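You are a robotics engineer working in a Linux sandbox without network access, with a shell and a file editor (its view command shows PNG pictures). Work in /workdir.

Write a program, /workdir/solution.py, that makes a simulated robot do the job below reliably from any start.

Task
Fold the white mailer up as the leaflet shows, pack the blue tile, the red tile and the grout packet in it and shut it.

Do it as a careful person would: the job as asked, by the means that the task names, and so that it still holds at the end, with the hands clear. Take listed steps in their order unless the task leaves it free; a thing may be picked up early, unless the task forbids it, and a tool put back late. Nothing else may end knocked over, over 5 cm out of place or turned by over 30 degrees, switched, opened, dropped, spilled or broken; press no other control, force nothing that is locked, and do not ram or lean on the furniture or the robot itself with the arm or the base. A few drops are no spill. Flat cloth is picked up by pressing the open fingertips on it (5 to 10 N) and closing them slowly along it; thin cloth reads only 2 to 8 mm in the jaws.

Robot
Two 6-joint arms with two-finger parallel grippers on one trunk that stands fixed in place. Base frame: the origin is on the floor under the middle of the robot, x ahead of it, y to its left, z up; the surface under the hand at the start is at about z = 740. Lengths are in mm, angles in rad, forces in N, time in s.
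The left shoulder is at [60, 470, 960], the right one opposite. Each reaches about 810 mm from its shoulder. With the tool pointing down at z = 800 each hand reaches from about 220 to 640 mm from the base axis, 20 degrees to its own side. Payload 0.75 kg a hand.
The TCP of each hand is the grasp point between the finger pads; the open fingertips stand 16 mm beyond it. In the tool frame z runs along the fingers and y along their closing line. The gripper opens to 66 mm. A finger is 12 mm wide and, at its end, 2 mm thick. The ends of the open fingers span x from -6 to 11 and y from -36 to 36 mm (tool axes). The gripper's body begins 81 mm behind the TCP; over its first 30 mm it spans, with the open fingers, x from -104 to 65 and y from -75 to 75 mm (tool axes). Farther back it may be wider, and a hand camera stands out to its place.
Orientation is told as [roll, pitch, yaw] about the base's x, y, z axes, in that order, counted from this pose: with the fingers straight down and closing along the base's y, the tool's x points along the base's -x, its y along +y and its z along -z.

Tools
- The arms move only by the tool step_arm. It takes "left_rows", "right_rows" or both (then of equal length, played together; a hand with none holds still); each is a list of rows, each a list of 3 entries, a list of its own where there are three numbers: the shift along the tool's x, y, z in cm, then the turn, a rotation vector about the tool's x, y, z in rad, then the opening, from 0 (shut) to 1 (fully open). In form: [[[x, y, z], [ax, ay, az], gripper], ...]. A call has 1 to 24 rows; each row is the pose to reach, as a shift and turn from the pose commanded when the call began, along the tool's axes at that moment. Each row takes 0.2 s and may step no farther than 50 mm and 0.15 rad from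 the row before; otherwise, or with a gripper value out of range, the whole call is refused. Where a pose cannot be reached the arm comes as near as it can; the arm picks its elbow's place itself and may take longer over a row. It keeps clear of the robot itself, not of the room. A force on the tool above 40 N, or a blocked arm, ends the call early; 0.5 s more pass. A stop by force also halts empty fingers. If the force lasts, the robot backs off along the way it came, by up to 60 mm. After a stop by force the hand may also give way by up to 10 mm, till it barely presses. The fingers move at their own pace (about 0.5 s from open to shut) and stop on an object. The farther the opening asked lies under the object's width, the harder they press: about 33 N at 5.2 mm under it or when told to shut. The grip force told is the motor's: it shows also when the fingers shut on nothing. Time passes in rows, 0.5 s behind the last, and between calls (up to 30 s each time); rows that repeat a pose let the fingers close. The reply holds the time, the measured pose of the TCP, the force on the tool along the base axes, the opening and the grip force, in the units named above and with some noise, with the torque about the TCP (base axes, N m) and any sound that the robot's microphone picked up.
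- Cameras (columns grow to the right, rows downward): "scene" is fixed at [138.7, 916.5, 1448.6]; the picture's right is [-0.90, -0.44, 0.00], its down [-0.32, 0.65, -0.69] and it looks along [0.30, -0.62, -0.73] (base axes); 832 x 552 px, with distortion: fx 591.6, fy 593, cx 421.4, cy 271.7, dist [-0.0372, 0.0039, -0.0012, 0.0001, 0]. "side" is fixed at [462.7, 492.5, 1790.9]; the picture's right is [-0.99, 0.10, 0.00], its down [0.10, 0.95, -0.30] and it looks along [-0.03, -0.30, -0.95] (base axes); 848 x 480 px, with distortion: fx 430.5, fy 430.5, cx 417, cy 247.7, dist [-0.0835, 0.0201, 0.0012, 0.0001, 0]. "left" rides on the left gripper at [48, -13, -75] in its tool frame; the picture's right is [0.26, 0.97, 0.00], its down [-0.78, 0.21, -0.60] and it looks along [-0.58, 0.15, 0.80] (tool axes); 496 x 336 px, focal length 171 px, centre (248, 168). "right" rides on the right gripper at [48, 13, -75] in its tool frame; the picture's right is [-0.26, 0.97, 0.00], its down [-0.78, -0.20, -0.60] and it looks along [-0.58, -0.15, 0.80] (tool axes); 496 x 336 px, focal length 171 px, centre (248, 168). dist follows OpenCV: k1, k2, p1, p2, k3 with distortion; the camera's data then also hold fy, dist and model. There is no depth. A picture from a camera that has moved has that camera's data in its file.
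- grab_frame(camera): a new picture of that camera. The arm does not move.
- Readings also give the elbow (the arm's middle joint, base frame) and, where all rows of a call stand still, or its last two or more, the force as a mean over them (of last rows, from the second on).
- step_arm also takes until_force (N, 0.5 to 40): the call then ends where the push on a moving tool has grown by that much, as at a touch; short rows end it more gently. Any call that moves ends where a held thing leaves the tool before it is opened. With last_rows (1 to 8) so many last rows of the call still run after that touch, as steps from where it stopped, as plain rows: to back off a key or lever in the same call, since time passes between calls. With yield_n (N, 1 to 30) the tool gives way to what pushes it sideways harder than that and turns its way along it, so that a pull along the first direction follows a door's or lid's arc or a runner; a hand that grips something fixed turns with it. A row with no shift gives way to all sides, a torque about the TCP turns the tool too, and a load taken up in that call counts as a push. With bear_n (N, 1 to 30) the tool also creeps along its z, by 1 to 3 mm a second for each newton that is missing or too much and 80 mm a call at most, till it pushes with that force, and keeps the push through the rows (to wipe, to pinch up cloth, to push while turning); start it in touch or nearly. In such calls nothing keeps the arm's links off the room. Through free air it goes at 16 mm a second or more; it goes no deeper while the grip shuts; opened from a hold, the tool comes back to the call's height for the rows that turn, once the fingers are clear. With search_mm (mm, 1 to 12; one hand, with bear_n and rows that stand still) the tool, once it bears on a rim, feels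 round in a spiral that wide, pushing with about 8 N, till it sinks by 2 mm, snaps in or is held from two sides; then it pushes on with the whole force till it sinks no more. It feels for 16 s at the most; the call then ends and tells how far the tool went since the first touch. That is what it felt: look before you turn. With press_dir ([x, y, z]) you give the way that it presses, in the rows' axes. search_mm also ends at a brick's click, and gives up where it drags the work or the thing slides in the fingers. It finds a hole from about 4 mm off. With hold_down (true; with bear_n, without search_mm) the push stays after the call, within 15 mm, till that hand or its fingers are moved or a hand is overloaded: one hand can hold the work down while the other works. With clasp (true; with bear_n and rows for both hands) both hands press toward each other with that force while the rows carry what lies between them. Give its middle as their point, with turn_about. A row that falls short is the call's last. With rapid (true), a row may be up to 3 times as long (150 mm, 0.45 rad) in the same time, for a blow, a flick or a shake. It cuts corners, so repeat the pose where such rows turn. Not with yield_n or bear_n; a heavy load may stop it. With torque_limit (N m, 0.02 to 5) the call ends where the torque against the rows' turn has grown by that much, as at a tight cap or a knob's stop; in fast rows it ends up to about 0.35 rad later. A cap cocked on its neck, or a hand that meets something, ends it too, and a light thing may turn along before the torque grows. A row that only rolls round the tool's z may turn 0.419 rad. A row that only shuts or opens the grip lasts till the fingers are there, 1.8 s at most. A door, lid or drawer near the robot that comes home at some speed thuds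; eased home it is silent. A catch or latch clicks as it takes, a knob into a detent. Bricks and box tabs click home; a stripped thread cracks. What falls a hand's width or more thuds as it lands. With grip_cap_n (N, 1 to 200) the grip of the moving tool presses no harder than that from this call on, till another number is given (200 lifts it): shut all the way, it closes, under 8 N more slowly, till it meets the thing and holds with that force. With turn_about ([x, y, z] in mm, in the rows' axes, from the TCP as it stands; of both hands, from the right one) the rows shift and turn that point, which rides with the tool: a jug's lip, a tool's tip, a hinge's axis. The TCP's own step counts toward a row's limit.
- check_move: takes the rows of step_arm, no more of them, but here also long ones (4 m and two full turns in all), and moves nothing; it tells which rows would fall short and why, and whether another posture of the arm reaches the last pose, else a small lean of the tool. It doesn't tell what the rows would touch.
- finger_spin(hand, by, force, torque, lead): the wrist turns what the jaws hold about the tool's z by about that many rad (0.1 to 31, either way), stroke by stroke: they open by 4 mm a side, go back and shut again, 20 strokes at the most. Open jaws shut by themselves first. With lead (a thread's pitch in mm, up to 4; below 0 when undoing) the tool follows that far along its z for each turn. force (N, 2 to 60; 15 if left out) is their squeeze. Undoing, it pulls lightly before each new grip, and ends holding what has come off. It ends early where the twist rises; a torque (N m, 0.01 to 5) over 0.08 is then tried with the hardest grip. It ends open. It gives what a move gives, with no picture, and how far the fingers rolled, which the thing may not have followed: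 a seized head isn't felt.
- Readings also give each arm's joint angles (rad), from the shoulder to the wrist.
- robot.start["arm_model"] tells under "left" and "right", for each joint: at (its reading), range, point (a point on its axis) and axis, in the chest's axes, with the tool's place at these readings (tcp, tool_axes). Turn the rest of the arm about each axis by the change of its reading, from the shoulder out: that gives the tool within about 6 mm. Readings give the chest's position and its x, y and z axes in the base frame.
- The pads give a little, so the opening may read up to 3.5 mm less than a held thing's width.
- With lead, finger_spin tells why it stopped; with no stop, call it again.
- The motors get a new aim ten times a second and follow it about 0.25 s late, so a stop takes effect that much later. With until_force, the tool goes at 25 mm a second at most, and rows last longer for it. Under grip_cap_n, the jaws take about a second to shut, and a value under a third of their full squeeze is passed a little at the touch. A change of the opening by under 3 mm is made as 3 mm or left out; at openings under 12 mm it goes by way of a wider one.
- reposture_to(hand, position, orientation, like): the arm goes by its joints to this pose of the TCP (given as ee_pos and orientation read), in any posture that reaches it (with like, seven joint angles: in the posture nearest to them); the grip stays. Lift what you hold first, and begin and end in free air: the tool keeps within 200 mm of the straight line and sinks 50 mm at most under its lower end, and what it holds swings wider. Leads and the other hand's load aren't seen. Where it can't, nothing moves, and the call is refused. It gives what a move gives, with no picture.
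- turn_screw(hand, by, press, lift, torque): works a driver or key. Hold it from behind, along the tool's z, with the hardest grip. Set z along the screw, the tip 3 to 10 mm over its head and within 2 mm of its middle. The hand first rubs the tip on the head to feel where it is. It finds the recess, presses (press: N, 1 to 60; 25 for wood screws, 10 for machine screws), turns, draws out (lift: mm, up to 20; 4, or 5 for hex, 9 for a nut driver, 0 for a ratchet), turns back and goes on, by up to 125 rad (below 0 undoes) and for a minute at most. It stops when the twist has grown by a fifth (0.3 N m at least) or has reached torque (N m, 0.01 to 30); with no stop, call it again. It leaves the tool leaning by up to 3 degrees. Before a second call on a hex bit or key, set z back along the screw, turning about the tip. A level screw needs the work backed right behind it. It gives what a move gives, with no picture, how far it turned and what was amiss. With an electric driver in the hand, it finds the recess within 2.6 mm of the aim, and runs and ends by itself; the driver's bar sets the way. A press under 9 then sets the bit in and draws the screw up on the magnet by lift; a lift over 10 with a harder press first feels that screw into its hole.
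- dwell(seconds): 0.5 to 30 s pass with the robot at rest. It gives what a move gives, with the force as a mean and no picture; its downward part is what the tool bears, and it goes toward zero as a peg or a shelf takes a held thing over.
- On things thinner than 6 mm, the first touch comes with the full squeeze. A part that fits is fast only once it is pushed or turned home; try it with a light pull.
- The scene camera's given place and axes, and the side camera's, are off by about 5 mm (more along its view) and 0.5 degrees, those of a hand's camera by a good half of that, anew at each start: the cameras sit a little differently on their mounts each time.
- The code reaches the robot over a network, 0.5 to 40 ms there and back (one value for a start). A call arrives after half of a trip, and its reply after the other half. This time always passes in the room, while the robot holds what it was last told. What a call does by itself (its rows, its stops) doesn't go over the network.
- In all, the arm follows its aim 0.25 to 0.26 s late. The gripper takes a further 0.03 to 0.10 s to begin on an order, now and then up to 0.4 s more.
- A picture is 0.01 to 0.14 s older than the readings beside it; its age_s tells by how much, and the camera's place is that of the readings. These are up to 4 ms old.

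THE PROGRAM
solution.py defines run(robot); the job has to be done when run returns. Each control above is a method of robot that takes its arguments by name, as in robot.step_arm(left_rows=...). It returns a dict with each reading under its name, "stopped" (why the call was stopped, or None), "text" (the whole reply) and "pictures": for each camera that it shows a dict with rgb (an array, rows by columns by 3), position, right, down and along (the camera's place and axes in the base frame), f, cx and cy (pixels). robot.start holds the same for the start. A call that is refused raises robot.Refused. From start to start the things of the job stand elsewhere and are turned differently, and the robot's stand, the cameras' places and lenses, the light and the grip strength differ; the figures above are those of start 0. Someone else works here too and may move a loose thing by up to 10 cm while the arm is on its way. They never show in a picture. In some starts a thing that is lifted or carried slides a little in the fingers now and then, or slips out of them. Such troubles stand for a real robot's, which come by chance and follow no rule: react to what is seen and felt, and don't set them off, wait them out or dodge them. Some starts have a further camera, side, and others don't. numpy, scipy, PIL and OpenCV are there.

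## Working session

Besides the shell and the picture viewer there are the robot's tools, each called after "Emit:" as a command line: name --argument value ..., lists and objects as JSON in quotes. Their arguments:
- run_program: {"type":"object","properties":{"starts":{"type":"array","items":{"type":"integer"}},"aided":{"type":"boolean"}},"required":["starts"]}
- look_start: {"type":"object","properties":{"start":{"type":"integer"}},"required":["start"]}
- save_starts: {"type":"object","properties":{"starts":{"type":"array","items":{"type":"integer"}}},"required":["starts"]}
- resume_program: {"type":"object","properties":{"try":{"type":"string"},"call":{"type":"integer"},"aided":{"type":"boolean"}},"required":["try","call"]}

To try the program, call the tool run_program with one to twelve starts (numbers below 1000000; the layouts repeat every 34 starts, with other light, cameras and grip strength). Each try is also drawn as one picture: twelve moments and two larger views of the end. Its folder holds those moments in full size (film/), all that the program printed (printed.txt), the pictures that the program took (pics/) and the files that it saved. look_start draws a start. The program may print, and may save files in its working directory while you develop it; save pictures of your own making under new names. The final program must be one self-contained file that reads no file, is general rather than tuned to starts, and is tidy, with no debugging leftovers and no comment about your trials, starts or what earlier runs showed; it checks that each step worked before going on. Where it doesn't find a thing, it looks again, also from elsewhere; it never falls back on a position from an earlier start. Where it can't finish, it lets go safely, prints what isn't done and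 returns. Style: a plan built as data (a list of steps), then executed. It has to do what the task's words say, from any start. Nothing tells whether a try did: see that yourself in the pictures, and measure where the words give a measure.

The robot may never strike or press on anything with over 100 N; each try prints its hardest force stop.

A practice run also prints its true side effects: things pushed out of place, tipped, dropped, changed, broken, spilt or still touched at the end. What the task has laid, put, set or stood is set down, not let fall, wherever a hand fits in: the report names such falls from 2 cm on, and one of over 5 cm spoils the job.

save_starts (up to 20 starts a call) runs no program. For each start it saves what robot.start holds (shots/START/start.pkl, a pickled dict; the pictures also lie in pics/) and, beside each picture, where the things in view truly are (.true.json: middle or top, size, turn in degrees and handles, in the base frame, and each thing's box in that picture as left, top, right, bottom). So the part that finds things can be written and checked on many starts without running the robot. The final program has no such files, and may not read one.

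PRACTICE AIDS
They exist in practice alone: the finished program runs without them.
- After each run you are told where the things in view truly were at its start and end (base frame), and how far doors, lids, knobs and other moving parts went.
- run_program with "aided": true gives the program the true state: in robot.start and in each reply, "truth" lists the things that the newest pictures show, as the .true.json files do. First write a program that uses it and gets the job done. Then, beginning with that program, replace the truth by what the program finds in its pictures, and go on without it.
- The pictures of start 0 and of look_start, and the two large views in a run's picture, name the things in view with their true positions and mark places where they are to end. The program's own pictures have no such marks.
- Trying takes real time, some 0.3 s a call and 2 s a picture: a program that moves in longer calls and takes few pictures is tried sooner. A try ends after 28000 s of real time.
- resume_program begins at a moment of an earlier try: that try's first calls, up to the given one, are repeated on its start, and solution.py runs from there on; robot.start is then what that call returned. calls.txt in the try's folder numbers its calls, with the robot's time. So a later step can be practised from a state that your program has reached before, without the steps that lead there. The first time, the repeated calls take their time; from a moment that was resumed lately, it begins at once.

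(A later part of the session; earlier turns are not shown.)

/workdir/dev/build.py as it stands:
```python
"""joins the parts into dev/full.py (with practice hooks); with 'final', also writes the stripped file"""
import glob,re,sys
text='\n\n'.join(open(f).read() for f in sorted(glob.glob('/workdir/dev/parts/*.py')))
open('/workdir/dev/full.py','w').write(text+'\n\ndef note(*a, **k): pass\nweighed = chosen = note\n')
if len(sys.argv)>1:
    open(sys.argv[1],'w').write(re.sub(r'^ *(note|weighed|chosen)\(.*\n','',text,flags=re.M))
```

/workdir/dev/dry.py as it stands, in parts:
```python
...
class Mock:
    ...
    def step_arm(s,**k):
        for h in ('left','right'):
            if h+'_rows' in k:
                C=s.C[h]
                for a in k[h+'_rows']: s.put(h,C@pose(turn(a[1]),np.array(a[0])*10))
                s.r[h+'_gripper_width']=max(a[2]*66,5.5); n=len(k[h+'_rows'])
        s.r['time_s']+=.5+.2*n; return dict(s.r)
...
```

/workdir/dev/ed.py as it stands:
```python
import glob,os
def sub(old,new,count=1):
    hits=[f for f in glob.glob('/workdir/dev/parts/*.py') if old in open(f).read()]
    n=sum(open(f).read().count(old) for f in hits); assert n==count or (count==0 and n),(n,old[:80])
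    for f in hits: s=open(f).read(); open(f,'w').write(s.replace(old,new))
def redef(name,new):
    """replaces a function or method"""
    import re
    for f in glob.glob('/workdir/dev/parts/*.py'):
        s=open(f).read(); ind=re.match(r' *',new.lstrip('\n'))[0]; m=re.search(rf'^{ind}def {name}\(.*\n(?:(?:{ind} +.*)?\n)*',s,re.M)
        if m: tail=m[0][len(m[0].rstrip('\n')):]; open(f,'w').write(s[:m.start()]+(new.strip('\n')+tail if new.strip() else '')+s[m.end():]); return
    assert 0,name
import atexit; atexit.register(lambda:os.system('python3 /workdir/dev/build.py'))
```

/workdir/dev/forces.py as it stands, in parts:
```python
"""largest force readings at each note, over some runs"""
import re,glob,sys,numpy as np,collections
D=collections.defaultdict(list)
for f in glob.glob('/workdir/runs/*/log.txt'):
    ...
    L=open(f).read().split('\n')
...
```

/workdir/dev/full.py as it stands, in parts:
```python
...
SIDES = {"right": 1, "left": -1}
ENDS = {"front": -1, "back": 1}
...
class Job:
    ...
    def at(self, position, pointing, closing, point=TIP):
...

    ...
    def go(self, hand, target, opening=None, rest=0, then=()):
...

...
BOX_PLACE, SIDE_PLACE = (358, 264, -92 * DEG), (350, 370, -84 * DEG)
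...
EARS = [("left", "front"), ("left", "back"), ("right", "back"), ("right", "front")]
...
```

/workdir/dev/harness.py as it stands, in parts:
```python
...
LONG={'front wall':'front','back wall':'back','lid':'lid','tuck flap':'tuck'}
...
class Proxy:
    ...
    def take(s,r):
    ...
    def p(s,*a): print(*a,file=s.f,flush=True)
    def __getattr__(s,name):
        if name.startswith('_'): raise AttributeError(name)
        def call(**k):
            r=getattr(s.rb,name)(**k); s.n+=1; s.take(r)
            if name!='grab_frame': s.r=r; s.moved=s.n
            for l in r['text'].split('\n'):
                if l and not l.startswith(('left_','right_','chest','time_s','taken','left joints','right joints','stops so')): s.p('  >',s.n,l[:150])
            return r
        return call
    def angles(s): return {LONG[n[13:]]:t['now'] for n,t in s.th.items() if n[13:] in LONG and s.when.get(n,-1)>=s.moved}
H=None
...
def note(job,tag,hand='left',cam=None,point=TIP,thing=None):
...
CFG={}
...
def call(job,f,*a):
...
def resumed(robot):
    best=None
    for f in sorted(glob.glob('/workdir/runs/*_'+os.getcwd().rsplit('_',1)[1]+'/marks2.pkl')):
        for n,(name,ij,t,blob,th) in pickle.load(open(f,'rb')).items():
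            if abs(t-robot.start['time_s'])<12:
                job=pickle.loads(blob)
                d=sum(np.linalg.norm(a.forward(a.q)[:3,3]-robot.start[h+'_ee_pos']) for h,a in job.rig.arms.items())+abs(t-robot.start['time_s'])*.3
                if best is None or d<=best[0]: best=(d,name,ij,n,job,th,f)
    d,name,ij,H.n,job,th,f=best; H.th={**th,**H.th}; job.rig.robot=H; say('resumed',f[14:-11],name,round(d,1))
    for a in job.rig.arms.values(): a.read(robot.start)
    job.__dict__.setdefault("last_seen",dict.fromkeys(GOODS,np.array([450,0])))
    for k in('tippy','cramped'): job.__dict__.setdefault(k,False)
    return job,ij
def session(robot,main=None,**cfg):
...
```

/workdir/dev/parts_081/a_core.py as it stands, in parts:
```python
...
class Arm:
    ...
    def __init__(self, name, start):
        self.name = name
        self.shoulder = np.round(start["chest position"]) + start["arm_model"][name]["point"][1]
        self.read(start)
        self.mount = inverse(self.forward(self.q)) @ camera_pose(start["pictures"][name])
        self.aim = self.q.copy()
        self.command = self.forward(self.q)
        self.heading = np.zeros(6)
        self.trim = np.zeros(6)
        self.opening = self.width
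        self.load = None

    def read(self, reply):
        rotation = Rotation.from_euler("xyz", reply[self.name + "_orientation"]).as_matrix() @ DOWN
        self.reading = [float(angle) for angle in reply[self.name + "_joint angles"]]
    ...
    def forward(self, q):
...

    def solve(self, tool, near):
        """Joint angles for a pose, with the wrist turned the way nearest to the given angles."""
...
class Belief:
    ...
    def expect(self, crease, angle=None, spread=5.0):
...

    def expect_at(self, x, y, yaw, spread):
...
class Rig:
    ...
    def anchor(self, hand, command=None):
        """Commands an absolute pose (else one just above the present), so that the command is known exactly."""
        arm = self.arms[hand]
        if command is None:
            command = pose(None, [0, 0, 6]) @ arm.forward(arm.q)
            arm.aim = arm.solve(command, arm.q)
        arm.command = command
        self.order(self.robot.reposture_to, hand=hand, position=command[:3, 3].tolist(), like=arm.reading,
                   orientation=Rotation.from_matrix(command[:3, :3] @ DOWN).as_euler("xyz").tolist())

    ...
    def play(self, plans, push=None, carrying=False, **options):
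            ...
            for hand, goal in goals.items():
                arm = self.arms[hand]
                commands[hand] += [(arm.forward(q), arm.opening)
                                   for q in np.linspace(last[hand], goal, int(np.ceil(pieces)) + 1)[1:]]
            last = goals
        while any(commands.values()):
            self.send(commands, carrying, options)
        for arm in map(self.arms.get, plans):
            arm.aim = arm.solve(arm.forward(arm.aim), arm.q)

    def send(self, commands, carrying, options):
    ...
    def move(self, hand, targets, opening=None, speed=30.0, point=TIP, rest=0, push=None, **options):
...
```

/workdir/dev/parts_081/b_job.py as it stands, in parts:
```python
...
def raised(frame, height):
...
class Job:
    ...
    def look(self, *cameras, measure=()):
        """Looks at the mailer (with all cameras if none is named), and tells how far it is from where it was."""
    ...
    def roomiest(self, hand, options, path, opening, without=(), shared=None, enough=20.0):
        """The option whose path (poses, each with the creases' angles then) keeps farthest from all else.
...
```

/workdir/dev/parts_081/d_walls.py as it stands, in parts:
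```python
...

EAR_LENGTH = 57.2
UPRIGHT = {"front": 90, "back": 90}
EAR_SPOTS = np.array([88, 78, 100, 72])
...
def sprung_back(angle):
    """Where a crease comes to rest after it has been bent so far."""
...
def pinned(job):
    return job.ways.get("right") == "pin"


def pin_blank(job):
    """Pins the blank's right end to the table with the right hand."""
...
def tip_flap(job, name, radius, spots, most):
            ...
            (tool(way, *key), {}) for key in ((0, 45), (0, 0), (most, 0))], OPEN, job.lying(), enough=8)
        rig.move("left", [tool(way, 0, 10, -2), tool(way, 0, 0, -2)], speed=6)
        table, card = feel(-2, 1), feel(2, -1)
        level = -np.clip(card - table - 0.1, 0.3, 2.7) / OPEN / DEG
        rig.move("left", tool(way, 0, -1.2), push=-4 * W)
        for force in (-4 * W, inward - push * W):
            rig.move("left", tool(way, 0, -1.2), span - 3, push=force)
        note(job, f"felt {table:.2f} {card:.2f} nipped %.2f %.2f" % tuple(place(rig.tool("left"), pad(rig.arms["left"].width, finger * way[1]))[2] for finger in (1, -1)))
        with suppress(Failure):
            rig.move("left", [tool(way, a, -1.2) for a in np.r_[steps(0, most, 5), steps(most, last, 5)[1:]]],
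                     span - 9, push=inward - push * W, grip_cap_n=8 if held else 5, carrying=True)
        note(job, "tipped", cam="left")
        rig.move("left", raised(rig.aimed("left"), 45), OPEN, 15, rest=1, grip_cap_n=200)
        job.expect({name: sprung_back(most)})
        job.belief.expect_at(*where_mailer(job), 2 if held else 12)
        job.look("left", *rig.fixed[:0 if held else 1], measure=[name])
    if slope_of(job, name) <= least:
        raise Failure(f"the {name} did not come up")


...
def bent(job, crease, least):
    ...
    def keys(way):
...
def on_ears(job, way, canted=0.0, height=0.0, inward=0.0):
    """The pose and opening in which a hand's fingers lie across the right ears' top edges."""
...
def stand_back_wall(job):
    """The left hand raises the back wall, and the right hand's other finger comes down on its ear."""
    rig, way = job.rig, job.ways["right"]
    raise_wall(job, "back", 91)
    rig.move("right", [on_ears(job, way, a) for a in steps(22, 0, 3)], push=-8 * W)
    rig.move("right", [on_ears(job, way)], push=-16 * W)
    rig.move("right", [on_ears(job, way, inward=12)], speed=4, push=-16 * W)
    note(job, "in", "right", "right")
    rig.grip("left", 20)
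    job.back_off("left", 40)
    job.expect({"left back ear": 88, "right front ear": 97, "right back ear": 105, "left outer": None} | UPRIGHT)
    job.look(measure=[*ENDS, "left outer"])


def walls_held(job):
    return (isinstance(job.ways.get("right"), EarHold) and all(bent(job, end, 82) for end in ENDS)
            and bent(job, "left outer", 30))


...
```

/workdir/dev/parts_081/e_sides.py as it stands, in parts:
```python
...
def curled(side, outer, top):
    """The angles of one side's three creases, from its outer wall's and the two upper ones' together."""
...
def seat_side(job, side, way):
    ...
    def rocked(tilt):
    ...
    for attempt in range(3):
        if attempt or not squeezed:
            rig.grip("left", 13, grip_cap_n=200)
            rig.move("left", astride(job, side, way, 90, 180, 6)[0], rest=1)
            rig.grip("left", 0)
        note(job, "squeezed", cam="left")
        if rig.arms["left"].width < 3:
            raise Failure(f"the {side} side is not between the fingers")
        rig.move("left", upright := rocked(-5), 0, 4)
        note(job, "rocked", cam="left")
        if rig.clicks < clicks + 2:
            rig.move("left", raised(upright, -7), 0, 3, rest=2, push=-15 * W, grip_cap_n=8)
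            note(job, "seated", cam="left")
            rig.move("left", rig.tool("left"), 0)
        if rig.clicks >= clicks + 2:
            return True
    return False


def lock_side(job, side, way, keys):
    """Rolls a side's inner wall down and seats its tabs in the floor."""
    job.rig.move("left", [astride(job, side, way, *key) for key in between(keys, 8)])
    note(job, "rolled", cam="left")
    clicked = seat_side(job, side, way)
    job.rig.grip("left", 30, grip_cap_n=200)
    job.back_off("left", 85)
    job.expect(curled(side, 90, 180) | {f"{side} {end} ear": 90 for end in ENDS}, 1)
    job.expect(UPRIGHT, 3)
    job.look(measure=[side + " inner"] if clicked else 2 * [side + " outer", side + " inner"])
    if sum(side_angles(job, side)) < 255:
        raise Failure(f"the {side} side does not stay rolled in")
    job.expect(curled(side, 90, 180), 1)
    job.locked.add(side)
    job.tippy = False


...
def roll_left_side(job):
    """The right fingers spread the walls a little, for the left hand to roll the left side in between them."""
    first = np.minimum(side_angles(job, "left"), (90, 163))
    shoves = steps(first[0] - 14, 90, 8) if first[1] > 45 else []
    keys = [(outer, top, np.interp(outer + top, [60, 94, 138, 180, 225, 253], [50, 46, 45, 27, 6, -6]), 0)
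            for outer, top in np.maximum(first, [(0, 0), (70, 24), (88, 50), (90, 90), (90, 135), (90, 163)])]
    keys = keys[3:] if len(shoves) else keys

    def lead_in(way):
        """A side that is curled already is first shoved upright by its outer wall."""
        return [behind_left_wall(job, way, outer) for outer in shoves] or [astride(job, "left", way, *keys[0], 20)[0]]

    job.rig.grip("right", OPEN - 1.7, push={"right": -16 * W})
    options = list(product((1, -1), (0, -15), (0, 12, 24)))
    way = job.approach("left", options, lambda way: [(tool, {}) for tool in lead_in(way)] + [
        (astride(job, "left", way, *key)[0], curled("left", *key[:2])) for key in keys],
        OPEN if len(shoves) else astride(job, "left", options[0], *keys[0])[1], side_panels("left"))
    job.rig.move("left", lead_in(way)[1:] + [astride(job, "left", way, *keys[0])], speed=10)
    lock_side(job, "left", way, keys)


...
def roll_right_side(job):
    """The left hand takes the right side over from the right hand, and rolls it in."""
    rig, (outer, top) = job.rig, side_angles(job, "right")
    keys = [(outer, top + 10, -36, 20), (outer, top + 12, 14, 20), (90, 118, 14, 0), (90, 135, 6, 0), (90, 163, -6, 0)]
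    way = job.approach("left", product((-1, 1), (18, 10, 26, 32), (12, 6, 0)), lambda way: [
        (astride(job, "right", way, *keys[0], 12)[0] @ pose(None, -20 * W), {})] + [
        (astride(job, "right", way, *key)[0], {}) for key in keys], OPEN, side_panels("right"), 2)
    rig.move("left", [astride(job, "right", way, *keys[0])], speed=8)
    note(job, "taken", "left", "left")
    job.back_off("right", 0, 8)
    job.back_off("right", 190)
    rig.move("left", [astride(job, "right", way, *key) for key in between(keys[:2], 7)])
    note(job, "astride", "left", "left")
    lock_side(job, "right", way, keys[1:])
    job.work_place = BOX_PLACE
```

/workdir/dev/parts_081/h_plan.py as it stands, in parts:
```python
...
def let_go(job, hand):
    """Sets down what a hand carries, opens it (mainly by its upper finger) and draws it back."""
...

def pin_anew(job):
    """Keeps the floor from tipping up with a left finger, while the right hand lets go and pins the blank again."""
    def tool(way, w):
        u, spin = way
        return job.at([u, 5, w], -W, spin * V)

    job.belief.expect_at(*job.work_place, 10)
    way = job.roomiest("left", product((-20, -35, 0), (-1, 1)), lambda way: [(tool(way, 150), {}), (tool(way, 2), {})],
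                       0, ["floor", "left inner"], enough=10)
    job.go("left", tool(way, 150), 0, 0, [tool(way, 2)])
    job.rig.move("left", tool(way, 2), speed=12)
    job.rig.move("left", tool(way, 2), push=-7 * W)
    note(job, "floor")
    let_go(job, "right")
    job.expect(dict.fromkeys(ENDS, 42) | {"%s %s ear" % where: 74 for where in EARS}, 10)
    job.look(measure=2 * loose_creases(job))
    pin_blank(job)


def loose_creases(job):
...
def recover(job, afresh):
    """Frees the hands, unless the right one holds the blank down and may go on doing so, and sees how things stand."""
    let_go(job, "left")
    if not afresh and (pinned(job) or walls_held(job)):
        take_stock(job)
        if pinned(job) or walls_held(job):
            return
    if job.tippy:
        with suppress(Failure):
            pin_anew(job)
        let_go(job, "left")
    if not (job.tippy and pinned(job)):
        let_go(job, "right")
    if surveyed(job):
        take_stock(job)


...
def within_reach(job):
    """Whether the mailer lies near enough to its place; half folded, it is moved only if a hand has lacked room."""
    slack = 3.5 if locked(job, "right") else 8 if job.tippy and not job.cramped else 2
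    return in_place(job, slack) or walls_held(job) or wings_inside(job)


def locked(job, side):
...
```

```bash
cd /workdir; sed -n '/MARK lay_lid_back/,$p' runs/081_start3061/log.txt | cut -c1-230 | head -8; cd dev; python3 sheet.py 81:3061 257 276 3 0.9 o left,right
```

```text
255 MARK lay_lid_back t=438 real 556
259 look l 124/141  lfe~90/86 | F=88 rfe=100 lfe=86
262 PRINT Could not roll in the left side: injected at rolled @note:47 < lock_side:1771 < roll_left_side:1810 | lo=90 lfe=90 lr=103 li=61
269 look lrsi 764/1023 F:88 B:91 L:-42 T:-0 ro:1 ri:0 rw:0 rfe:101 rbe:103 lo:78 li:4 lw:1 lfe:99 lbe:90 lfe~99/87 | lfe=87
272 look l 78/116  lo~78/56 lfe~99/87 li~9/87 | lo=56 lr=57 li=30
  > 274 stopped in row 13 (left hand): the force on the tool passed its limit at 48 N (the readings are from after the stop); the commanded pose is now the me
276 PRINT Could not roll in the left side: stopped in row 13 (left hand): the force on the tool passed its limit at 48 N (the readings are from after the stop); the commanded pose is now the measured one @send:957 < play:933 < mov
278 chose 1 (0, -1)
```

View /workdir/view/sheet.png

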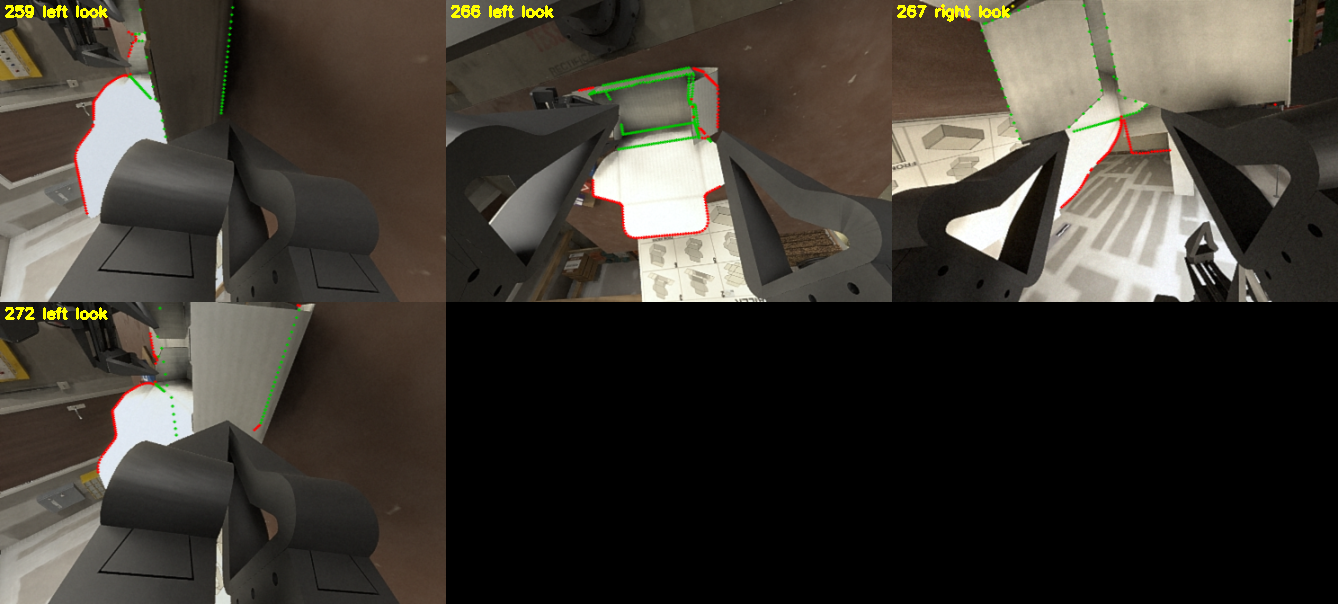

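```bash
cd /workdir/dev; cat > /tmp/e3.py <<'EOF'
from ed import *
sub('''        self.load = None

    def read''','''        self.load = None
        self.pressing = False

    def read''')
sub('''            arm.aim = arm.solve(command, arm.q)
        arm.command''','''            arm.aim, arm.pressing = arm.solve(command, arm.q), False
        arm.command''')
sub('''            arm.aim = arm.solve(arm.forward(arm.aim), arm.q)
''','''            arm.aim, arm.pressing = arm.solve(arm.forward(arm.aim), arm.q), arm.name in (push or ())
''')
sub('''    return job.ways.get("right") == "pin"''','''    return job.ways.get("right") == "pin" and job.rig.arms["right"].pressing''')
sub('''    return (isinstance(job.ways.get("right"), EarHold) and all(bent(job, end, 82) for end in ENDS)
            and bent(job, "left outer", 30))''','''    return (isinstance(job.ways.get("right"), EarHold) and job.rig.arms["right"].pressing
            and all(bent(job, end, 82) for end in ENDS) and bent(job, "left outer", 30))''')
sub('EAR_LENGTH = 57.2\n','EAR_LENGTH, EAR_PRESS = 57.2, 13.0\n')
sub('''    rig.move("right", [on_ears(job, way)], push=-16 * W)
    rig.move("right", [on_ears(job, way, inward=12)], speed=4, push=-16 * W)
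''','''    for push in (EAR_PRESS, 0.8 * EAR_PRESS):
        with suppress(Failure):
            rig.move("right", [on_ears(job, way)], push=-push * W)
            rig.move("right", [on_ears(job, way, inward=12)], speed=4, push=-push * W)
            break
''')
sub('push={"right": -16 * W}','push={"right": -EAR_PRESS * W}')
sub('''        rig.move("left", upright := rocked(-5), 0, 4)
        note(job, "rocked", cam="left")
        if rig.clicks < clicks + 2:
            rig.move("left", raised(upright, -7), 0, 3, rest=2, push=-15 * W, grip_cap_n=8)
            note(job, "seated", cam="left")
            rig.move("left", rig.tool("left"), 0)
''','''        with suppress(Failure):
            rig.move("left", upright := rocked(-5), 0, 4)
            note(job, "rocked", cam="left")
            if rig.clicks < clicks + 2:
                rig.move("left", raised(upright, -7), 0, 3, rest=2, push=-15 * W, grip_cap_n=8)
                note(job, "seated", cam="left")
                rig.move("left", rig.tool("left"), 0)
''')
sub('''    """Rolls a side's inner wall down and seats its tabs in the floor."""
''','''    """Rolls a side's inner wall down and seats its tabs in the floor; unseated, it would spring half way back."""
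    job.expect(curled(side, sprung_back(104), 2 * sprung_back(86)))
''')
sub('''    job.locked.add(side)
    job.tippy = False
''','''    job.locked.add(side)
''')
sub('''    job.work_place = BOX_PLACE


# ---''' ,'''    job.work_place, job.tippy = BOX_PLACE, False


# ---''') if 0 else None
sub('''    lock_side(job, "right", way, keys[1:])
    job.work_place = BOX_PLACE''','''    lock_side(job, "right", way, keys[1:])
    job.work_place, job.tippy = BOX_PLACE, False''')
redef('pin_anew','''def hold_floor(job):
    """Keeps the half folded mailer from tipping up or sliding, with a left finger on its floor."""
    def tool(way, w):
        u, v, spin = way
        return job.at([u, v, w], -W, spin * V)

    if not job.locked:
        job.belief.expect_at(*job.work_place, 10)
    way = job.roomiest("left", product((-20, -35, 0), (5, -15), (-1, 1)), lambda way: [
        (tool(way, 150), {}), (tool(way, 2), {})], 0, ["floor", "left inner"], enough=10)
    job.go("left", tool(way, 150), 0, 0, [tool(way, 2)])
    job.rig.move("left", tool(way, 2), speed=12)
    job.rig.move("left", tool(way, 2), push=-7 * W)
    note(job, "floor")


def free_right_hand(job):
    """The right hand lets go of the half folded mailer while the left one holds it, and pins it if no side is in."""
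    with suppress(Failure):
        hold_floor(job)
    let_go(job, "right")
    if not job.locked:
        job.expect(dict.fromkeys(ENDS, 42) | {"%s %s ear" % where: 74 for where in EARS}, 10)
        with suppress(Failure):
            job.look(measure=2 * loose_creases(job))
            pin_blank(job)
    let_go(job, "left")
''')
sub('''    if job.tippy:
        with suppress(Failure):
            pin_anew(job)
        let_go(job, "left")
    if not (job.tippy and pinned(job)):
        let_go(job, "right")
''','''    if job.tippy:
        free_right_hand(job)
    else:
        let_go(job, "right")
''')
sub('8 if job.tippy and not job.cramped else 2','8 if job.tippy and not (job.locked or job.cramped) else 2')
EOF
PYTHONPATH=. python3 /tmp/e3.py; sed -i "s/    for a in job.rig.arms.values(): a.read(robot.start)/    for a in job.rig.arms.values(): a.read(robot.start); a.__dict__.setdefault('pressing',a.name in job.ways)/" harness.py; timeout 250 python3 dry.py "(5,)" 2>&1 | tail -3 | cut -c1-200; cd ..; sed -n '/MARK pack red/,/MARK pack grout/p' runs/081_start4111/log.txt | cut -c1-170
```

```text
5 t=781 (20s) 
647 MARK pack red tile t=1161 real 1711
651 sight 1.21 grou 478 -58 749 57 | err -4 -0 0 yaw 0 tilt 0
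654 sight 0.97 grou 478 -59 749 57 | err -4 -1 0 yaw 0 tilt 0
656 gripped R [319 145   8] miss [-2.5  1.4  4.1] g 44.0 F [ 8 -7  2] | 
660 held 1.03 [2. 1.] grou 349 1 785 91 | err -4 -2 2 yaw 1 tilt 2
662 down R [272  14   4] miss [-1.1 -1.3 -2.3] g 44.0 F [0 1 6] | 
665 sight 1.01 grou 351 1 740 91 | err -3 -1 0 yaw -0 tilt 0
669 sight 0.91 grou 261 -36 740 83 | err -4 -3 0 yaw -3 tilt 0
671 sight 1.05 grou 260 -35 740 -94 | err -5 -2 0 yaw -0 tilt 0
673 gripped L [314 -75   2] miss [0.5 2.  1.5] g 44.0 F [0 0 5] | 
  > 675 stopped in row 4 (left hand): the held thing left the tool; the commanded pose is now the measured one
677 PRINT Could not pack the grout packet: stopped in row 4 (left hand): the held thing left the tool; the commanded pose is now the measured one @send:957 < play:933 < t
686 look lrsi 983/1229 L:-42 T:1 rw:1 lw:1 lfe~94/90 | 
691 sight 1.19 grou 259 -35 740 83 | err -4 -1 0 yaw -3 tilt 0
693 sight 1.14 grou 259 -35 740 86 | err -4 -1 0 yaw -0 tilt 0
695 gripped L [317 -75   4] miss [-0.8  0.9  0.5] g 44.0 F [0 0 2] | 
702 look lsi 700/827  lfe~94/90 | 
703 held 1.36 [-0.5 -0.5] grou 368 272 830 -7 | err -2 -2 -1 yaw -1 tilt 0
705 down L [-3  4 23] miss [ 2.5 -0.7 -0.8] g 44.0 F [0 0 6] | 
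708 sight 1.07 grou 368 273 758 -6 | err -2 -2 -0 yaw -1 tilt 0
708 MARK pack grout packet t=1250 real 1775
```

```bash
cd /workdir/dev; python3 - <<'EOF'
s=open('harness.py').read()
s=s.replace('''        def call(**k):
            r=getattr(s.rb,name)(**k); s.n+=1; s.take(r)
''','''        def call(**k):
            drop=name=='step_arm' and s.dropping(k)
            r=getattr(s.rb,name)(**k); s.n+=1; s.take(r)
            if drop:
                h=drop; z=[0,0,0]; g=min((r[h+'_gripper_width']+9)/66,1); r=dict(s.rb.step_arm(**{h+'_rows':[[z,z,g]]*3+[[z,z,0]]})); s.n+=1; s.take(r)
                r['stopped']=f'stopped in row {len(k[h+"_rows"])} ({h} hand): the held thing left the tool (injected)'; s.p(s.n,'!dropped at',np.round(r[h+'_ee_pos']))
''')
s=s.replace('''    def angles(s): return {LONG''','''    def dropping(s,k):
        """CFG['drops']: after so many rows with a load, one after another, the load is let fall"""
        D=CFG.get('drops'); job=s.__dict__.get('job')
        for h in SIDES if D and job else ():
            if h+'_rows' in k and job.rig.arms[h].load is not None and 'until_force' not in k:
                if D[0]<=len(k[h+'_rows']): k[h+'_rows']=k[h+'_rows'][:D.pop(0)]; return h
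                D[0]-=len(k[h+'_rows'])
    def angles(s): return {LONG''')
open('harness.py','w').write(s)
EOF
cat > exp.py <<'EOF'
from harness import *
# faults: note tags or move names, in order; '+name' only waits for that move. drops: rows with a load before it is let fall
F={3061:['rolled','+roll_right_side','lower_wings'],
   3062:['take_right_side','+roll_right_side','fold_tuck']}
def run(robot):
    n=int(os.getcwd().rsplit('start')[-1]); r=np.random.default_rng(n)
    session(robot,fails=7,faults=F.get(n,[]),drops=[] if n in F else [int(r.integers(4,130)),int(r.integers(60,160))])
EOF
timeout 250 python3 dry.py "(5,)" 2>&1 | tail -3 | cut -c1-200
```

```text
5 t=781 (18s) 
```

Emit:
run_program --starts '[3061,3062,5101,5102,5103,5104,5105,5106,5107,5108]' --aided true

```text
start 3061: the program ran to its end; ended at 974 s after 606 calls; force stops 0; side effects: none; picture: runs/082_start3061/film.png
truly, at the start (base frame, mm): white mailer middle [390.0, 321.0, 741.0], turned -90.0 degrees; blue tile middle [459.0, 5.0, 757.0], turned -127.0 degrees; white mailer inside top [394.0, 321.0, 742.0], turned -90.0 degrees; red tile middle [525.0, -48.0, 757.0], turned -127.0 degrees; grout packet middle [591.0, -101.0, 758.0], turned -132.0 degrees; white mailer back wall middle [486.0, 320.0, 741.0], turned to -0.0 degrees (shut 90.0, open 0.0); white mailer right inner wall middle [389.0, 119.0, 741.0], turned to 0.0 degrees (shut 90.0, open 0.0); white mailer right outer wall middle [390.0, 191.0, 741.0], turned to 0.0 degrees (shut 90.0, open 0.0); white mailer front wall middle [296.0, 321.0, 741.0], turned to 0.0 degrees (shut 90.0, open 0.0); white mailer right back ear middle [483.0, 200.0, 741.0], turned to 0.0 degrees (shut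 90.0, open 0.0); sample board middle [525.0, -48.0, 744.0], turned -129.0 degrees; white mailer right wall top middle [390.0, 155.0, 741.0], turned to 0.0 degrees (shut 90.0, open 0.0); white mailer right front ear middle [296.0, 201.0, 741.0], turned to -0.0 degrees (shut 90.0, open 0.0); white mailer left outer wall middle [391.0, 451.0, 741.0], turned to -0.0 degrees (shut 90.0, open 0.0); white mailer left back ear middle [485.0, 441.0, 741.0], turned to 0.0 degrees (shut 90.0, open 0.0); white mailer lid middle [579.0, 320.0, 741.0], turned to 0.0 degrees (shut 90.0, open 0.0)
truly, at the end (base frame, mm): white mailer left wall top middle [358.0, 370.0, 809.0], turned to 87.7 degrees (shut 90.0, open 0.0); white mailer left outer wall middle [358.0, 372.0, 775.0], turned to 89.6 degrees (shut 90.0, open 0.0); white mailer left lid wing middle [357.0, 364.0, 781.0], turned to 89.1 degrees (shut 90.0, open 0.0); white mailer left inner wall middle [358.0, 367.0, 776.0], turned to 91.8 degrees (shut 90.0, open 0.0); white mailer lid middle [358.0, 276.0, 807.0], turned to 90.8 degrees (shut 90.0, open 0.0); white mailer front wall middle [297.0, 276.0, 775.0], turned to 89.2 degrees (shut 90.0, open 0.0); white mailer tuck flap middle [299.0, 276.0, 774.0], turned to 88.8 degrees (shut 90.0, open 0.0); white mailer back wall middle [419.0, 277.0, 775.0], turned to 91.1 degrees (shut 90.0, open 0.0); white mailer right wall top middle [359.0, 183.0, 809.0], turned to 88.4 degrees (shut 90.0, open 0.0); white mailer right inner wall middle [359.0, 185.0, 776.0], turned to 91.4 degrees (shut 90.0, open 0.0); white mailer right outer wall middle [359.0, 180.0, 775.0], turned to 89.6 degrees (shut 90.0, open 0.0); sample board middle [525.0, -48.0, 744.0], turned -129.0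 degrees
truly, parts that move: white mailer back wall turns from 90 (shut) to 0 (open) degrees: -0 at the start, -0.1 to 91.5 on the way, 91.1 at the end; white mailer right inner wall turns from 90 (shut) to 0 (open) degrees: 0 at the start, 0 to 102.4 on the way, 91.4 at the end; white mailer right outer wall turns from 90 (shut) to 0 (open) degrees: 0 at the start, -1.7 to 90.3 on the way, 89.6 at the end; white mailer front wall turns from 90 (shut) to 0 (open) degrees: 0 at the start, -0.5 to 91.7 on the way, 89.2 at the end; white mailer right back ear turns from 90 (shut) to 0 (open) degrees: 0 at the start, 0 to 143.8 on the way, 89.6 at the end; white mailer right wall top turns from 90 (shut) to 0 (open) degrees: 0 at the start, -0.3 to 102.3 on the way, 88.4 at the end; white mailer right front ear turns from 90 (shut) to 0 (open) degrees: -0 at the start, -0 to 146 on the way, 89.5 at the end; white mailer left outer wall turns from 90 (shut) to 0 (open) degrees: -0 at the start, -0 to 103 on the way, 89.6 at the end
Could not roll in the left side: injected at rolled
Could not fold the wings in: injected after lower_wings

start 3062: the program ran to its end; ended at 971 s after 607 calls; force stops 0; side effects: none; picture: runs/082_start3062/film.png
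truly, at the start (base frame, mm): white mailer middle [321.0, 255.0, 741.0], turned -92.0 degrees; blue tile middle [444.0, -240.0, 757.0], turned -2.0 degrees; white mailer inside top [325.0, 255.0, 742.0], turned -92.0 degrees; red tile middle [449.0, -155.0, 757.0], turned -2.0 degrees; grout packet middle [454.0, -70.0, 758.0], turned -7.0 degrees; white mailer right outer wall middle [317.0, 125.0, 741.0], turned to 0.0 degrees (shut 90.0, open 0.0); white mailer right wall top middle [315.0, 89.0, 741.0], turned to 0.0 degrees (shut 90.0, open 0.0); white mailer right back ear middle [410.0, 131.0, 741.0], turned to 0.0 degrees (shut 90.0, open 0.0); white mailer right front ear middle [223.0, 138.0, 741.0], turned to -0.0 degrees (shut 90.0, open 0.0); white mailer right inner wall middle [314.0, 53.0, 741.0], turned to 0.0 degrees (shut 90.0, open 0.0); white mailer back wall middle [416.0, 252.0, 741.0], turned to -0.0 degrees (shut 90.0, open 0.0); white mailer front wall middle [226.0, 258.0, 741.0], turned to 0.0 degrees (shut 90.0, open 0.0); sample board middle [449.0, -155.0, 744.0], turned -4.0 degrees; white mailer right lid wing middle [507.0, 135.0, 741.0], turned to 0.0 degrees (shut 90.0, open 0.0); white mailer lid middle [510.0, 249.0, 741.0], turned to 0.0 degrees (shut 90.0, open 0.0); white mailer left outer wall middle [325.0, 385.0, 741.0], turned to -0.0 degrees (shut 90.0, open 0.0)
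truly, at the end (base frame, mm): white mailer middle [372.0, 273.0, 741.0], turned -87.0 degrees; blue tile middle [366.0, 297.0, 750.0], turned 1.0 degrees; white mailer inside top [376.0, 273.0, 742.0], turned -87.0 degrees; red tile middle [370.0, 237.0, 750.0], turned 1.0 degrees; grout packet middle [374.0, 266.0, 767.0], turned -179.0 degrees; white mailer tuck flap middle [385.0, 274.0, 942.0], turned to 50.5 degrees (shut 90.0, open 0.0); white mailer left lid wing middle [396.0, 377.0, 866.0], turned to 54.2 degrees (shut 90.0, open 0.0); white mailer lid middle [422.0, 276.0, 868.0], turned to 9.4 degrees (shut 90.0, open 0.0); white mailer left wall top middle [367.0, 367.0, 809.0], turned to 88.1 degrees (shut 90.0, open 0.0); white mailer left outer wall middle [367.0, 369.0, 775.0], turned to 89.6 degrees (shut 90.0, open 0.0); white mailer left front ear middle [334.0, 365.0, 774.0], turned to 89.5 degrees (shut 90.0, open 0.0); white mailer left inner wall middle [368.0, 364.0, 776.0], turned to 91.6 degrees (shut 90.0, open 0.0); sample board middle [449.0, -155.0, 744.0], turned -4.0 degrees; white mailer right lid wing middle [408.0, 171.0, 866.0], turned to 50.8 degrees (shut 90.0, open 0.0); white mailer front wall middle [311.0, 270.0, 775.0], turned to 89.4 degrees (shut 90.0, open 0.0); white mailer back wall middle [433.0, 276.0, 775.0], turned to 90.6 degrees (shut 90.0, open 0.0)
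truly, parts that move: white mailer right outer wall turns from 90 (shut) to 0 (open) degrees: 0 at the start, -2.7 to 90.3 on the way, 89.6 at the end; white mailer right wall top turns from 90 (shut) to 0 (open) degrees: 0 at the start, -0.3 to 100.7 on the way, 88.1 at the end; white mailer right back ear turns from 90 (shut) to 0 (open) degrees: 0 at the start, 0 to 144 on the way, 89.5 at the end; white mailer right front ear turns from 90 (shut) to 0 (open) degrees: -0 at the start, -0 to 145.4 on the way, 89.5 at the end; white mailer right inner wall turns from 90 (shut) to 0 (open) degrees: 0 at the start, -0.4 to 105.9 on the way, 91.9 at the end; white mailer back wall turns from 90 (shut) to 0 (open) degrees: -0 at the start, -0.3 to 91.1 on the way, 90.6 at the end; white mailer front wall turns from 90 (shut) to 0 (open) degrees: 0 at the start, -0.2 to 91.7 on the way, 89.4 at the end; white mailer right lid wing turns from 90 (shut) to 0 (open) degrees: 0 at the start, 0 to 90 on the way, 50.8 at the end
Could not raise the right side: injected after take_right_side
Could not tuck the flap in: injected after fold_tuck
Could not slide the mailer between the hands: the left hand has no room to work
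Could not slide the mailer between the hands: the left hand has no room to work
Could not slide the mailer between the hands: the left hand has no room to work
Could not slide the mailer between the hands: the left hand has no room to work
Could not slide the mailer between the hands: the left hand has no room to work
Not done: slide the mailer between the hands; sight the mailer with the right hand; crease the left front ear; crease the left back ear; crease the right back ear; crease the right front ear; crease the front wall; crease the back wall; crease the left side; stand the walls up; lay the lid back; roll in the left side; raise the right side; roll in the right side; set the box straight; pack the blue tile; pack the red tile; pack the grout packet; set the packed box straight; fold the wings in; tuck the flap in; press the lid shut

start 5101: the program ran to its end; ended at 944 s after 587 calls; force stops 0; side effects: none; picture: runs/082_start5101/film.png
truly, at the start (base frame, mm): white mailer middle [390.0, 321.0, 741.0], turned -90.0 degrees; blue tile middle [459.0, 5.0, 757.0], turned -127.0 degrees; white mailer inside top [394.0, 321.0, 742.0], turned -90.0 degrees; red tile middle [525.0, -48.0, 757.0], turned -127.0 degrees; grout packet middle [591.0, -101.0, 758.0], turned -132.0 degrees; white mailer left outer wall middle [391.0, 451.0, 741.0], turned to -0.0 degrees (shut 90.0, open 0.0); white mailer left back ear middle [485.0, 441.0, 741.0], turned to 0.0 degrees (shut 90.0, open 0.0); white mailer left wall top middle [391.0, 487.0, 741.0], turned to 0.0 degrees (shut 90.0, open 0.0); white mailer left inner wall middle [391.0, 523.0, 741.0], turned to 0.0 degrees (shut 90.0, open 0.0); white mailer back wall middle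 [486.0, 320.0, 741.0], turned to -0.0 degrees (shut 90.0, open 0.0); white mailer left front ear middle [298.0, 442.0, 741.0], turned to -0.0 degrees (shut 90.0, open 0.0); white mailer left lid wing middle [581.0, 433.0, 741.0], turned to 0.0 degrees (shut 90.0, open 0.0); white mailer front wall middle [296.0, 321.0, 741.0], turned to 0.0 degrees (shut 90.0, open 0.0); white mailer lid middle [579.0, 320.0, 741.0], turned to 0.0 degrees (shut 90.0, open 0.0); white mailer right back ear middle [483.0, 200.0, 741.0], turned to 0.0 degrees (shut 90.0, open 0.0); white mailer right outer wall middle [390.0, 191.0, 741.0], turned to 0.0 degrees (shut 90.0, open 0.0)
truly, at the end (base frame, mm): white mailer left wall top middle [361.0, 364.0, 809.0], turned to 88.2 degrees (shut 90.0, open 0.0); white mailer left outer wall middle [361.0, 367.0, 775.0], turned to 89.6 degrees (shut 90.0, open 0.0); white mailer left lid wing middle [360.0, 359.0, 781.0], turned to 88.7 degrees (shut 90.0, open 0.0); white mailer left inner wall middle [361.0, 362.0, 776.0], turned to 91.6 degrees (shut 90.0, open 0.0); white mailer lid middle [358.0, 271.0, 807.0], turned to 90.9 degrees (shut 90.0, open 0.0); white mailer front wall middle [297.0, 272.0, 775.0], turned to 89.2 degrees (shut 90.0, open 0.0); white mailer tuck flap middle [299.0, 272.0, 774.0], turned to 88.8 degrees (shut 90.0, open 0.0); white mailer back wall middle [419.0, 269.0, 775.0], turned to 91.1 degrees (shut 90.0, open 0.0); white mailer right wall top middle [356.0, 177.0, 809.0], turned to 86.9 degrees (shut 90.0, open 0.0); white mailer right lid wing middle [355.0, 183.0, 781.0], turned to 89.1 degrees (shut 90.0, open 0.0); white mailer right outer wall middle [356.0, 175.0, 775.0], turned to 89.6 degrees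 (shut 90.0, open 0.0); sample board middle [525.0, -48.0, 744.0], turned -129.0 degrees
truly, parts that move: white mailer left outer wall turns from 90 (shut) to 0 (open) degrees: -0 at the start, -0 to 103 on the way, 89.6 at the end; white mailer left back ear turns from 90 (shut) to 0 (open) degrees: 0 at the start, 0 to 144.4 on the way, 89.6 at the end; white mailer left wall top turns from 90 (shut) to 0 (open) degrees: 0 at the start, -0.9 to 103.5 on the way, 88.2 at the end; white mailer left inner wall turns from 90 (shut) to 0 (open) degrees: 0 at the start, 0 to 105.5 on the way, 91.6 at the end; white mailer back wall turns from 90 (shut) to 0 (open) degrees: -0 at the start, -0.1 to 91.8 on the way, 91.1 at the end; white mailer left front ear turns from 90 (shut) to 0 (open) degrees: -0 at the start, -0 to 144.5 on the way, 89.6 at the end; white mailer left lid wing turns from 90 (shut) to 0 (open) degrees: 0 at the start, 0 to 92.2 on the way, 88.7 at the end; white mailer front wall turns from 90 (shut) to 0 (open) degrees: 0 at the start, -0.4 to 91.7 on the way, 89.2 at the end
Could not pack the blue tile: stopped in row 2 (right hand): the held thing left the tool (injected)
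Could not pack the red tile: stopped in row 9 (left hand): the held thing left the tool (injected)

start 5102: the program ran to its end; ended at 872 s after 551 calls; force stops 0; side effects: none; picture: runs/082_start5102/film.png
truly, at the start (base frame, mm): white mailer middle [321.0, 255.0, 741.0], turned -92.0 degrees; blue tile middle [444.0, -240.0, 757.0], turned -1.0 degrees; white mailer inside top [325.0, 255.0, 742.0], turned -92.0 degrees; red tile middle [449.0, -155.0, 757.0], turned -1.0 degrees; grout packet middle [454.0, -70.0, 758.0], turned -7.0 degrees; white mailer right outer wall middle [317.0, 125.0, 741.0], turned to 0.0 degrees (shut 90.0, open 0.0); white mailer right wall top middle [315.0, 89.0, 741.0], turned to 0.0 degrees (shut 90.0, open 0.0); white mailer right inner wall middle [314.0, 53.0, 741.0], turned to 0.0 degrees (shut 90.0, open 0.0); white mailer right back ear middle [410.0, 131.0, 741.0], turned to 0.0 degrees (shut 90.0, open 0.0); white mailer right front ear middle [223.0, 138.0, 741.0], turned to -0.0 degrees (shut 90.0, open 0.0); white mailer back wall middle [416.0, 252.0, 741.0], turned to -0.0 degrees (shut 90.0, open 0.0); white mailer front wall middle [226.0, 258.0, 741.0], turned to 0.0 degrees (shut 90.0, open 0.0); sample board middle [449.0, -155.0, 744.0], turned -4.0 degrees; white mailer right lid wing middle [507.0, 135.0, 741.0], turned to 0.0 degrees (shut 90.0, open 0.0); white mailer lid middle [510.0, 249.0, 741.0], turned to 0.0 degrees (shut 90.0, open 0.0); white mailer left outer wall middle [325.0, 385.0, 741.0], turned to -0.0 degrees (shut 90.0, open 0.0)
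truly, at the end (base frame, mm): white mailer left wall top middle [373.0, 350.0, 809.0], turned to 87.9 degrees (shut 90.0, open 0.0); white mailer left outer wall middle [373.0, 352.0, 775.0], turned to 89.6 degrees (shut 90.0, open 0.0); white mailer left lid wing middle [372.0, 344.0, 781.0], turned to 88.7 degrees (shut 90.0, open 0.0); white mailer left inner wall middle [372.0, 347.0, 776.0], turned to 91.9 degrees (shut 90.0, open 0.0); sample board middle [448.0, -154.0, 744.0], turned -4.0 degrees; white mailer lid middle [366.0, 256.0, 807.0], turned to 90.8 degrees (shut 90.0, open 0.0); white mailer front wall middle [305.0, 261.0, 775.0], turned to 89.2 degrees (shut 90.0, open 0.0); white mailer tuck flap middle [307.0, 261.0, 774.0], turned to 88.8 degrees (shut 90.0, open 0.0); white mailer back wall middle [426.0, 252.0, 775.0], turned to 91.1 degrees (shut 90.0, open 0.0); white mailer right wall top middle [359.0, 163.0, 809.0], turned to 87.9 degrees (shut 90.0, open 0.0); white mailer right lid wing middle [359.0, 169.0, 781.0], turned to 89.2 degrees (shut 90.0, open 0.0); white mailer right inner wall middle [359.0, 166.0, 776.0], turned to 91.5 degrees (shut 90.0, open 0.0); white mailer right outer wall middle [359.0, 161.0, 775.0], turned to 89.6 degrees (shut 90.0, open 0.0)
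truly, parts that move: white mailer right outer wall turns from 90 (shut) to 0 (open) degrees: 0 at the start, -1.9 to 90.3 on the way, 89.6 at the end; white mailer right wall top turns from 90 (shut) to 0 (open) degrees: 0 at the start, -0.3 to 100.7 on the way, 87.9 at the end; white mailer right inner wall turns from 90 (shut) to 0 (open) degrees: 0 at the start, 0 to 104.1 on the way, 91.5 at the end; white mailer right back ear turns from 90 (shut) to 0 (open) degrees: 0 at the start, 0 to 143.7 on the way, 89.5 at the end; white mailer right front ear turns from 90 (shut) to 0 (open) degrees: -0 at the start, -0 to 145.5 on the way, 89.5 at the end; white mailer back wall turns from 90 (shut) to 0 (open) degrees: -0 at the start, -0.1 to 91.1 on the way, 91.1 at the end; white mailer front wall turns from 90 (shut) to 0 (open) degrees: 0 at the start, 0 to 91.7 on the way, 89.2 at the end; white mailer right lid wing turns from 90 (shut) to 0 (open) degrees: 0 at the start, -2.6 to 94.3 on the way, 89.2 at the end
Could not pack the red tile: stopped in row 10 (right hand): the held thing left the tool (injected)

start 5103: the program ran to its end; ended at 948 s after 586 calls; force stops 0; side effects: none; picture: runs/082_start5103/film.png
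truly, at the start (base frame, mm): white mailer middle [293.0, 215.0, 741.0], turned -119.0 degrees; blue tile middle [532.0, -102.0, 757.0], turned 156.0 degrees; white mailer inside top [297.0, 213.0, 742.0], turned -119.0 degrees; red tile middle [494.0, -178.0, 757.0], turned 156.0 degrees; grout packet middle [456.0, -255.0, 758.0], turned 151.0 degrees; white mailer back wall middle [377.0, 169.0, 741.0], turned to -0.0 degrees (shut 90.0, open 0.0); white mailer lid middle [459.0, 125.0, 741.0], turned to 0.0 degrees (shut 90.0, open 0.0); white mailer right back ear middle [318.0, 64.0, 741.0], turned to 0.0 degrees (shut 90.0, open 0.0); white mailer left back ear middle [433.0, 276.0, 741.0], turned to 0.0 degrees (shut 90.0, open 0.0); sample board middle [494.0, -178.0, 744.0], turned 154.0 degrees; white mailer right lid wing middle [406.0, 24.0, 741.0], turned to 0.0 degrees (shut 90.0, open 0.0); white mailer left lid wing middle [515.0, 223.0, 741.0], turned to 0.0 degrees (shut 90.0, open 0.0); white mailer right outer wall middle [231.0, 101.0, 741.0], turned to 0.0 degrees (shut 90.0, open 0.0); white mailer left outer wall middle [356.0, 329.0, 741.0], turned to -0.0 degrees (shut 90.0, open 0.0); white mailer tuck flap middle [539.0, 81.0, 741.0], turned to -0.0 degrees (shut 90.0, open 0.0); white mailer right wall top middle [214.0, 69.0, 741.0], turned to 0.0 degrees (shut 90.0, open 0.0)
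truly, at the end (base frame, mm): white mailer left wall top middle [362.0, 360.0, 809.0], turned to 88.4 degrees (shut 90.0, open 0.0); white mailer left lid wing middle [361.0, 354.0, 781.0], turned to 89.2 degrees (shut 90.0, open 0.0); white mailer left inner wall middle [362.0, 357.0, 776.0], turned to 91.0 degrees (shut 90.0, open 0.0); white mailer lid middle [364.0, 266.0, 807.0], turned to 90.8 degrees (shut 90.0, open 0.0); sample board middle [494.0, -178.0, 744.0], turned 154.0 degrees; white mailer front wall middle [303.0, 265.0, 775.0], turned to 89.2 degrees (shut 90.0, open 0.0); white mailer tuck flap middle [305.0, 265.0, 774.0], turned to 88.8 degrees (shut 90.0, open 0.0); white mailer back wall middle [425.0, 268.0, 775.0], turned to 91.1 degrees (shut 90.0, open 0.0); white mailer right wall top middle [367.0, 172.0, 809.0], turned to 87.7 degrees (shut 90.0, open 0.0); white mailer right lid wing middle [366.0, 178.0, 781.0], turned to 88.5 degrees (shut 90.0, open 0.0); white mailer right inner wall middle [367.0, 175.0, 776.0], turned to 92.3 degrees (shut 90.0, open 0.0); white mailer right outer wall middle [367.0, 170.0, 775.0], turned to 89.6 degrees (shut 90.0, open 0.0)
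truly, parts that move: white mailer back wall turns from 90 (shut) to 0 (open) degrees: -0 at the start, -0.1 to 91.7 on the way, 91.1 at the end; white mailer lid turns from 90 (shut) to 0 (open) degrees: 0 at the start, -79 to 90.9 on the way, 90.8 at the end; white mailer right back ear turns from 90 (shut) to 0 (open) degrees: 0 at the start, 0 to 142.5 on the way, 89.5 at the end; white mailer left back ear turns from 90 (shut) to 0 (open) degrees: 0 at the start, 0 to 143.5 on the way, 89.5 at the end; white mailer right lid wing turns from 90 (shut) to 0 (open) degrees: 0 at the start, 0 to 91.2 on the way, 88.5 at the end; white mailer left lid wing turns from 90 (shut) to 0 (open) degrees: 0 at the start, 0 to 92.7 on the way, 89.2 at the end; white mailer right outer wall turns from 90 (shut) to 0 (open) degrees: 0 at the start, -1.6 to 90.3 on the way, 89.6 at the end; white mailer left outer wall turns from 90 (shut) to 0 (open) degrees: -0 at the start, -0 to 115.3 on the way, 89.6 at the end
Could not pack the blue tile: stopped in row 6 (left hand): the held thing left the tool (injected)
Could not pack the grout packet: stopped in row 1 (right hand): the held thing left the tool (injected)

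start 5104: the program ran to its end; ended at 812 s after 515 calls; force stops 0; side effects: sample red was dropped, not set down; red tile was let fall 11 cm into its place; picture: runs/082_start5104/film.png
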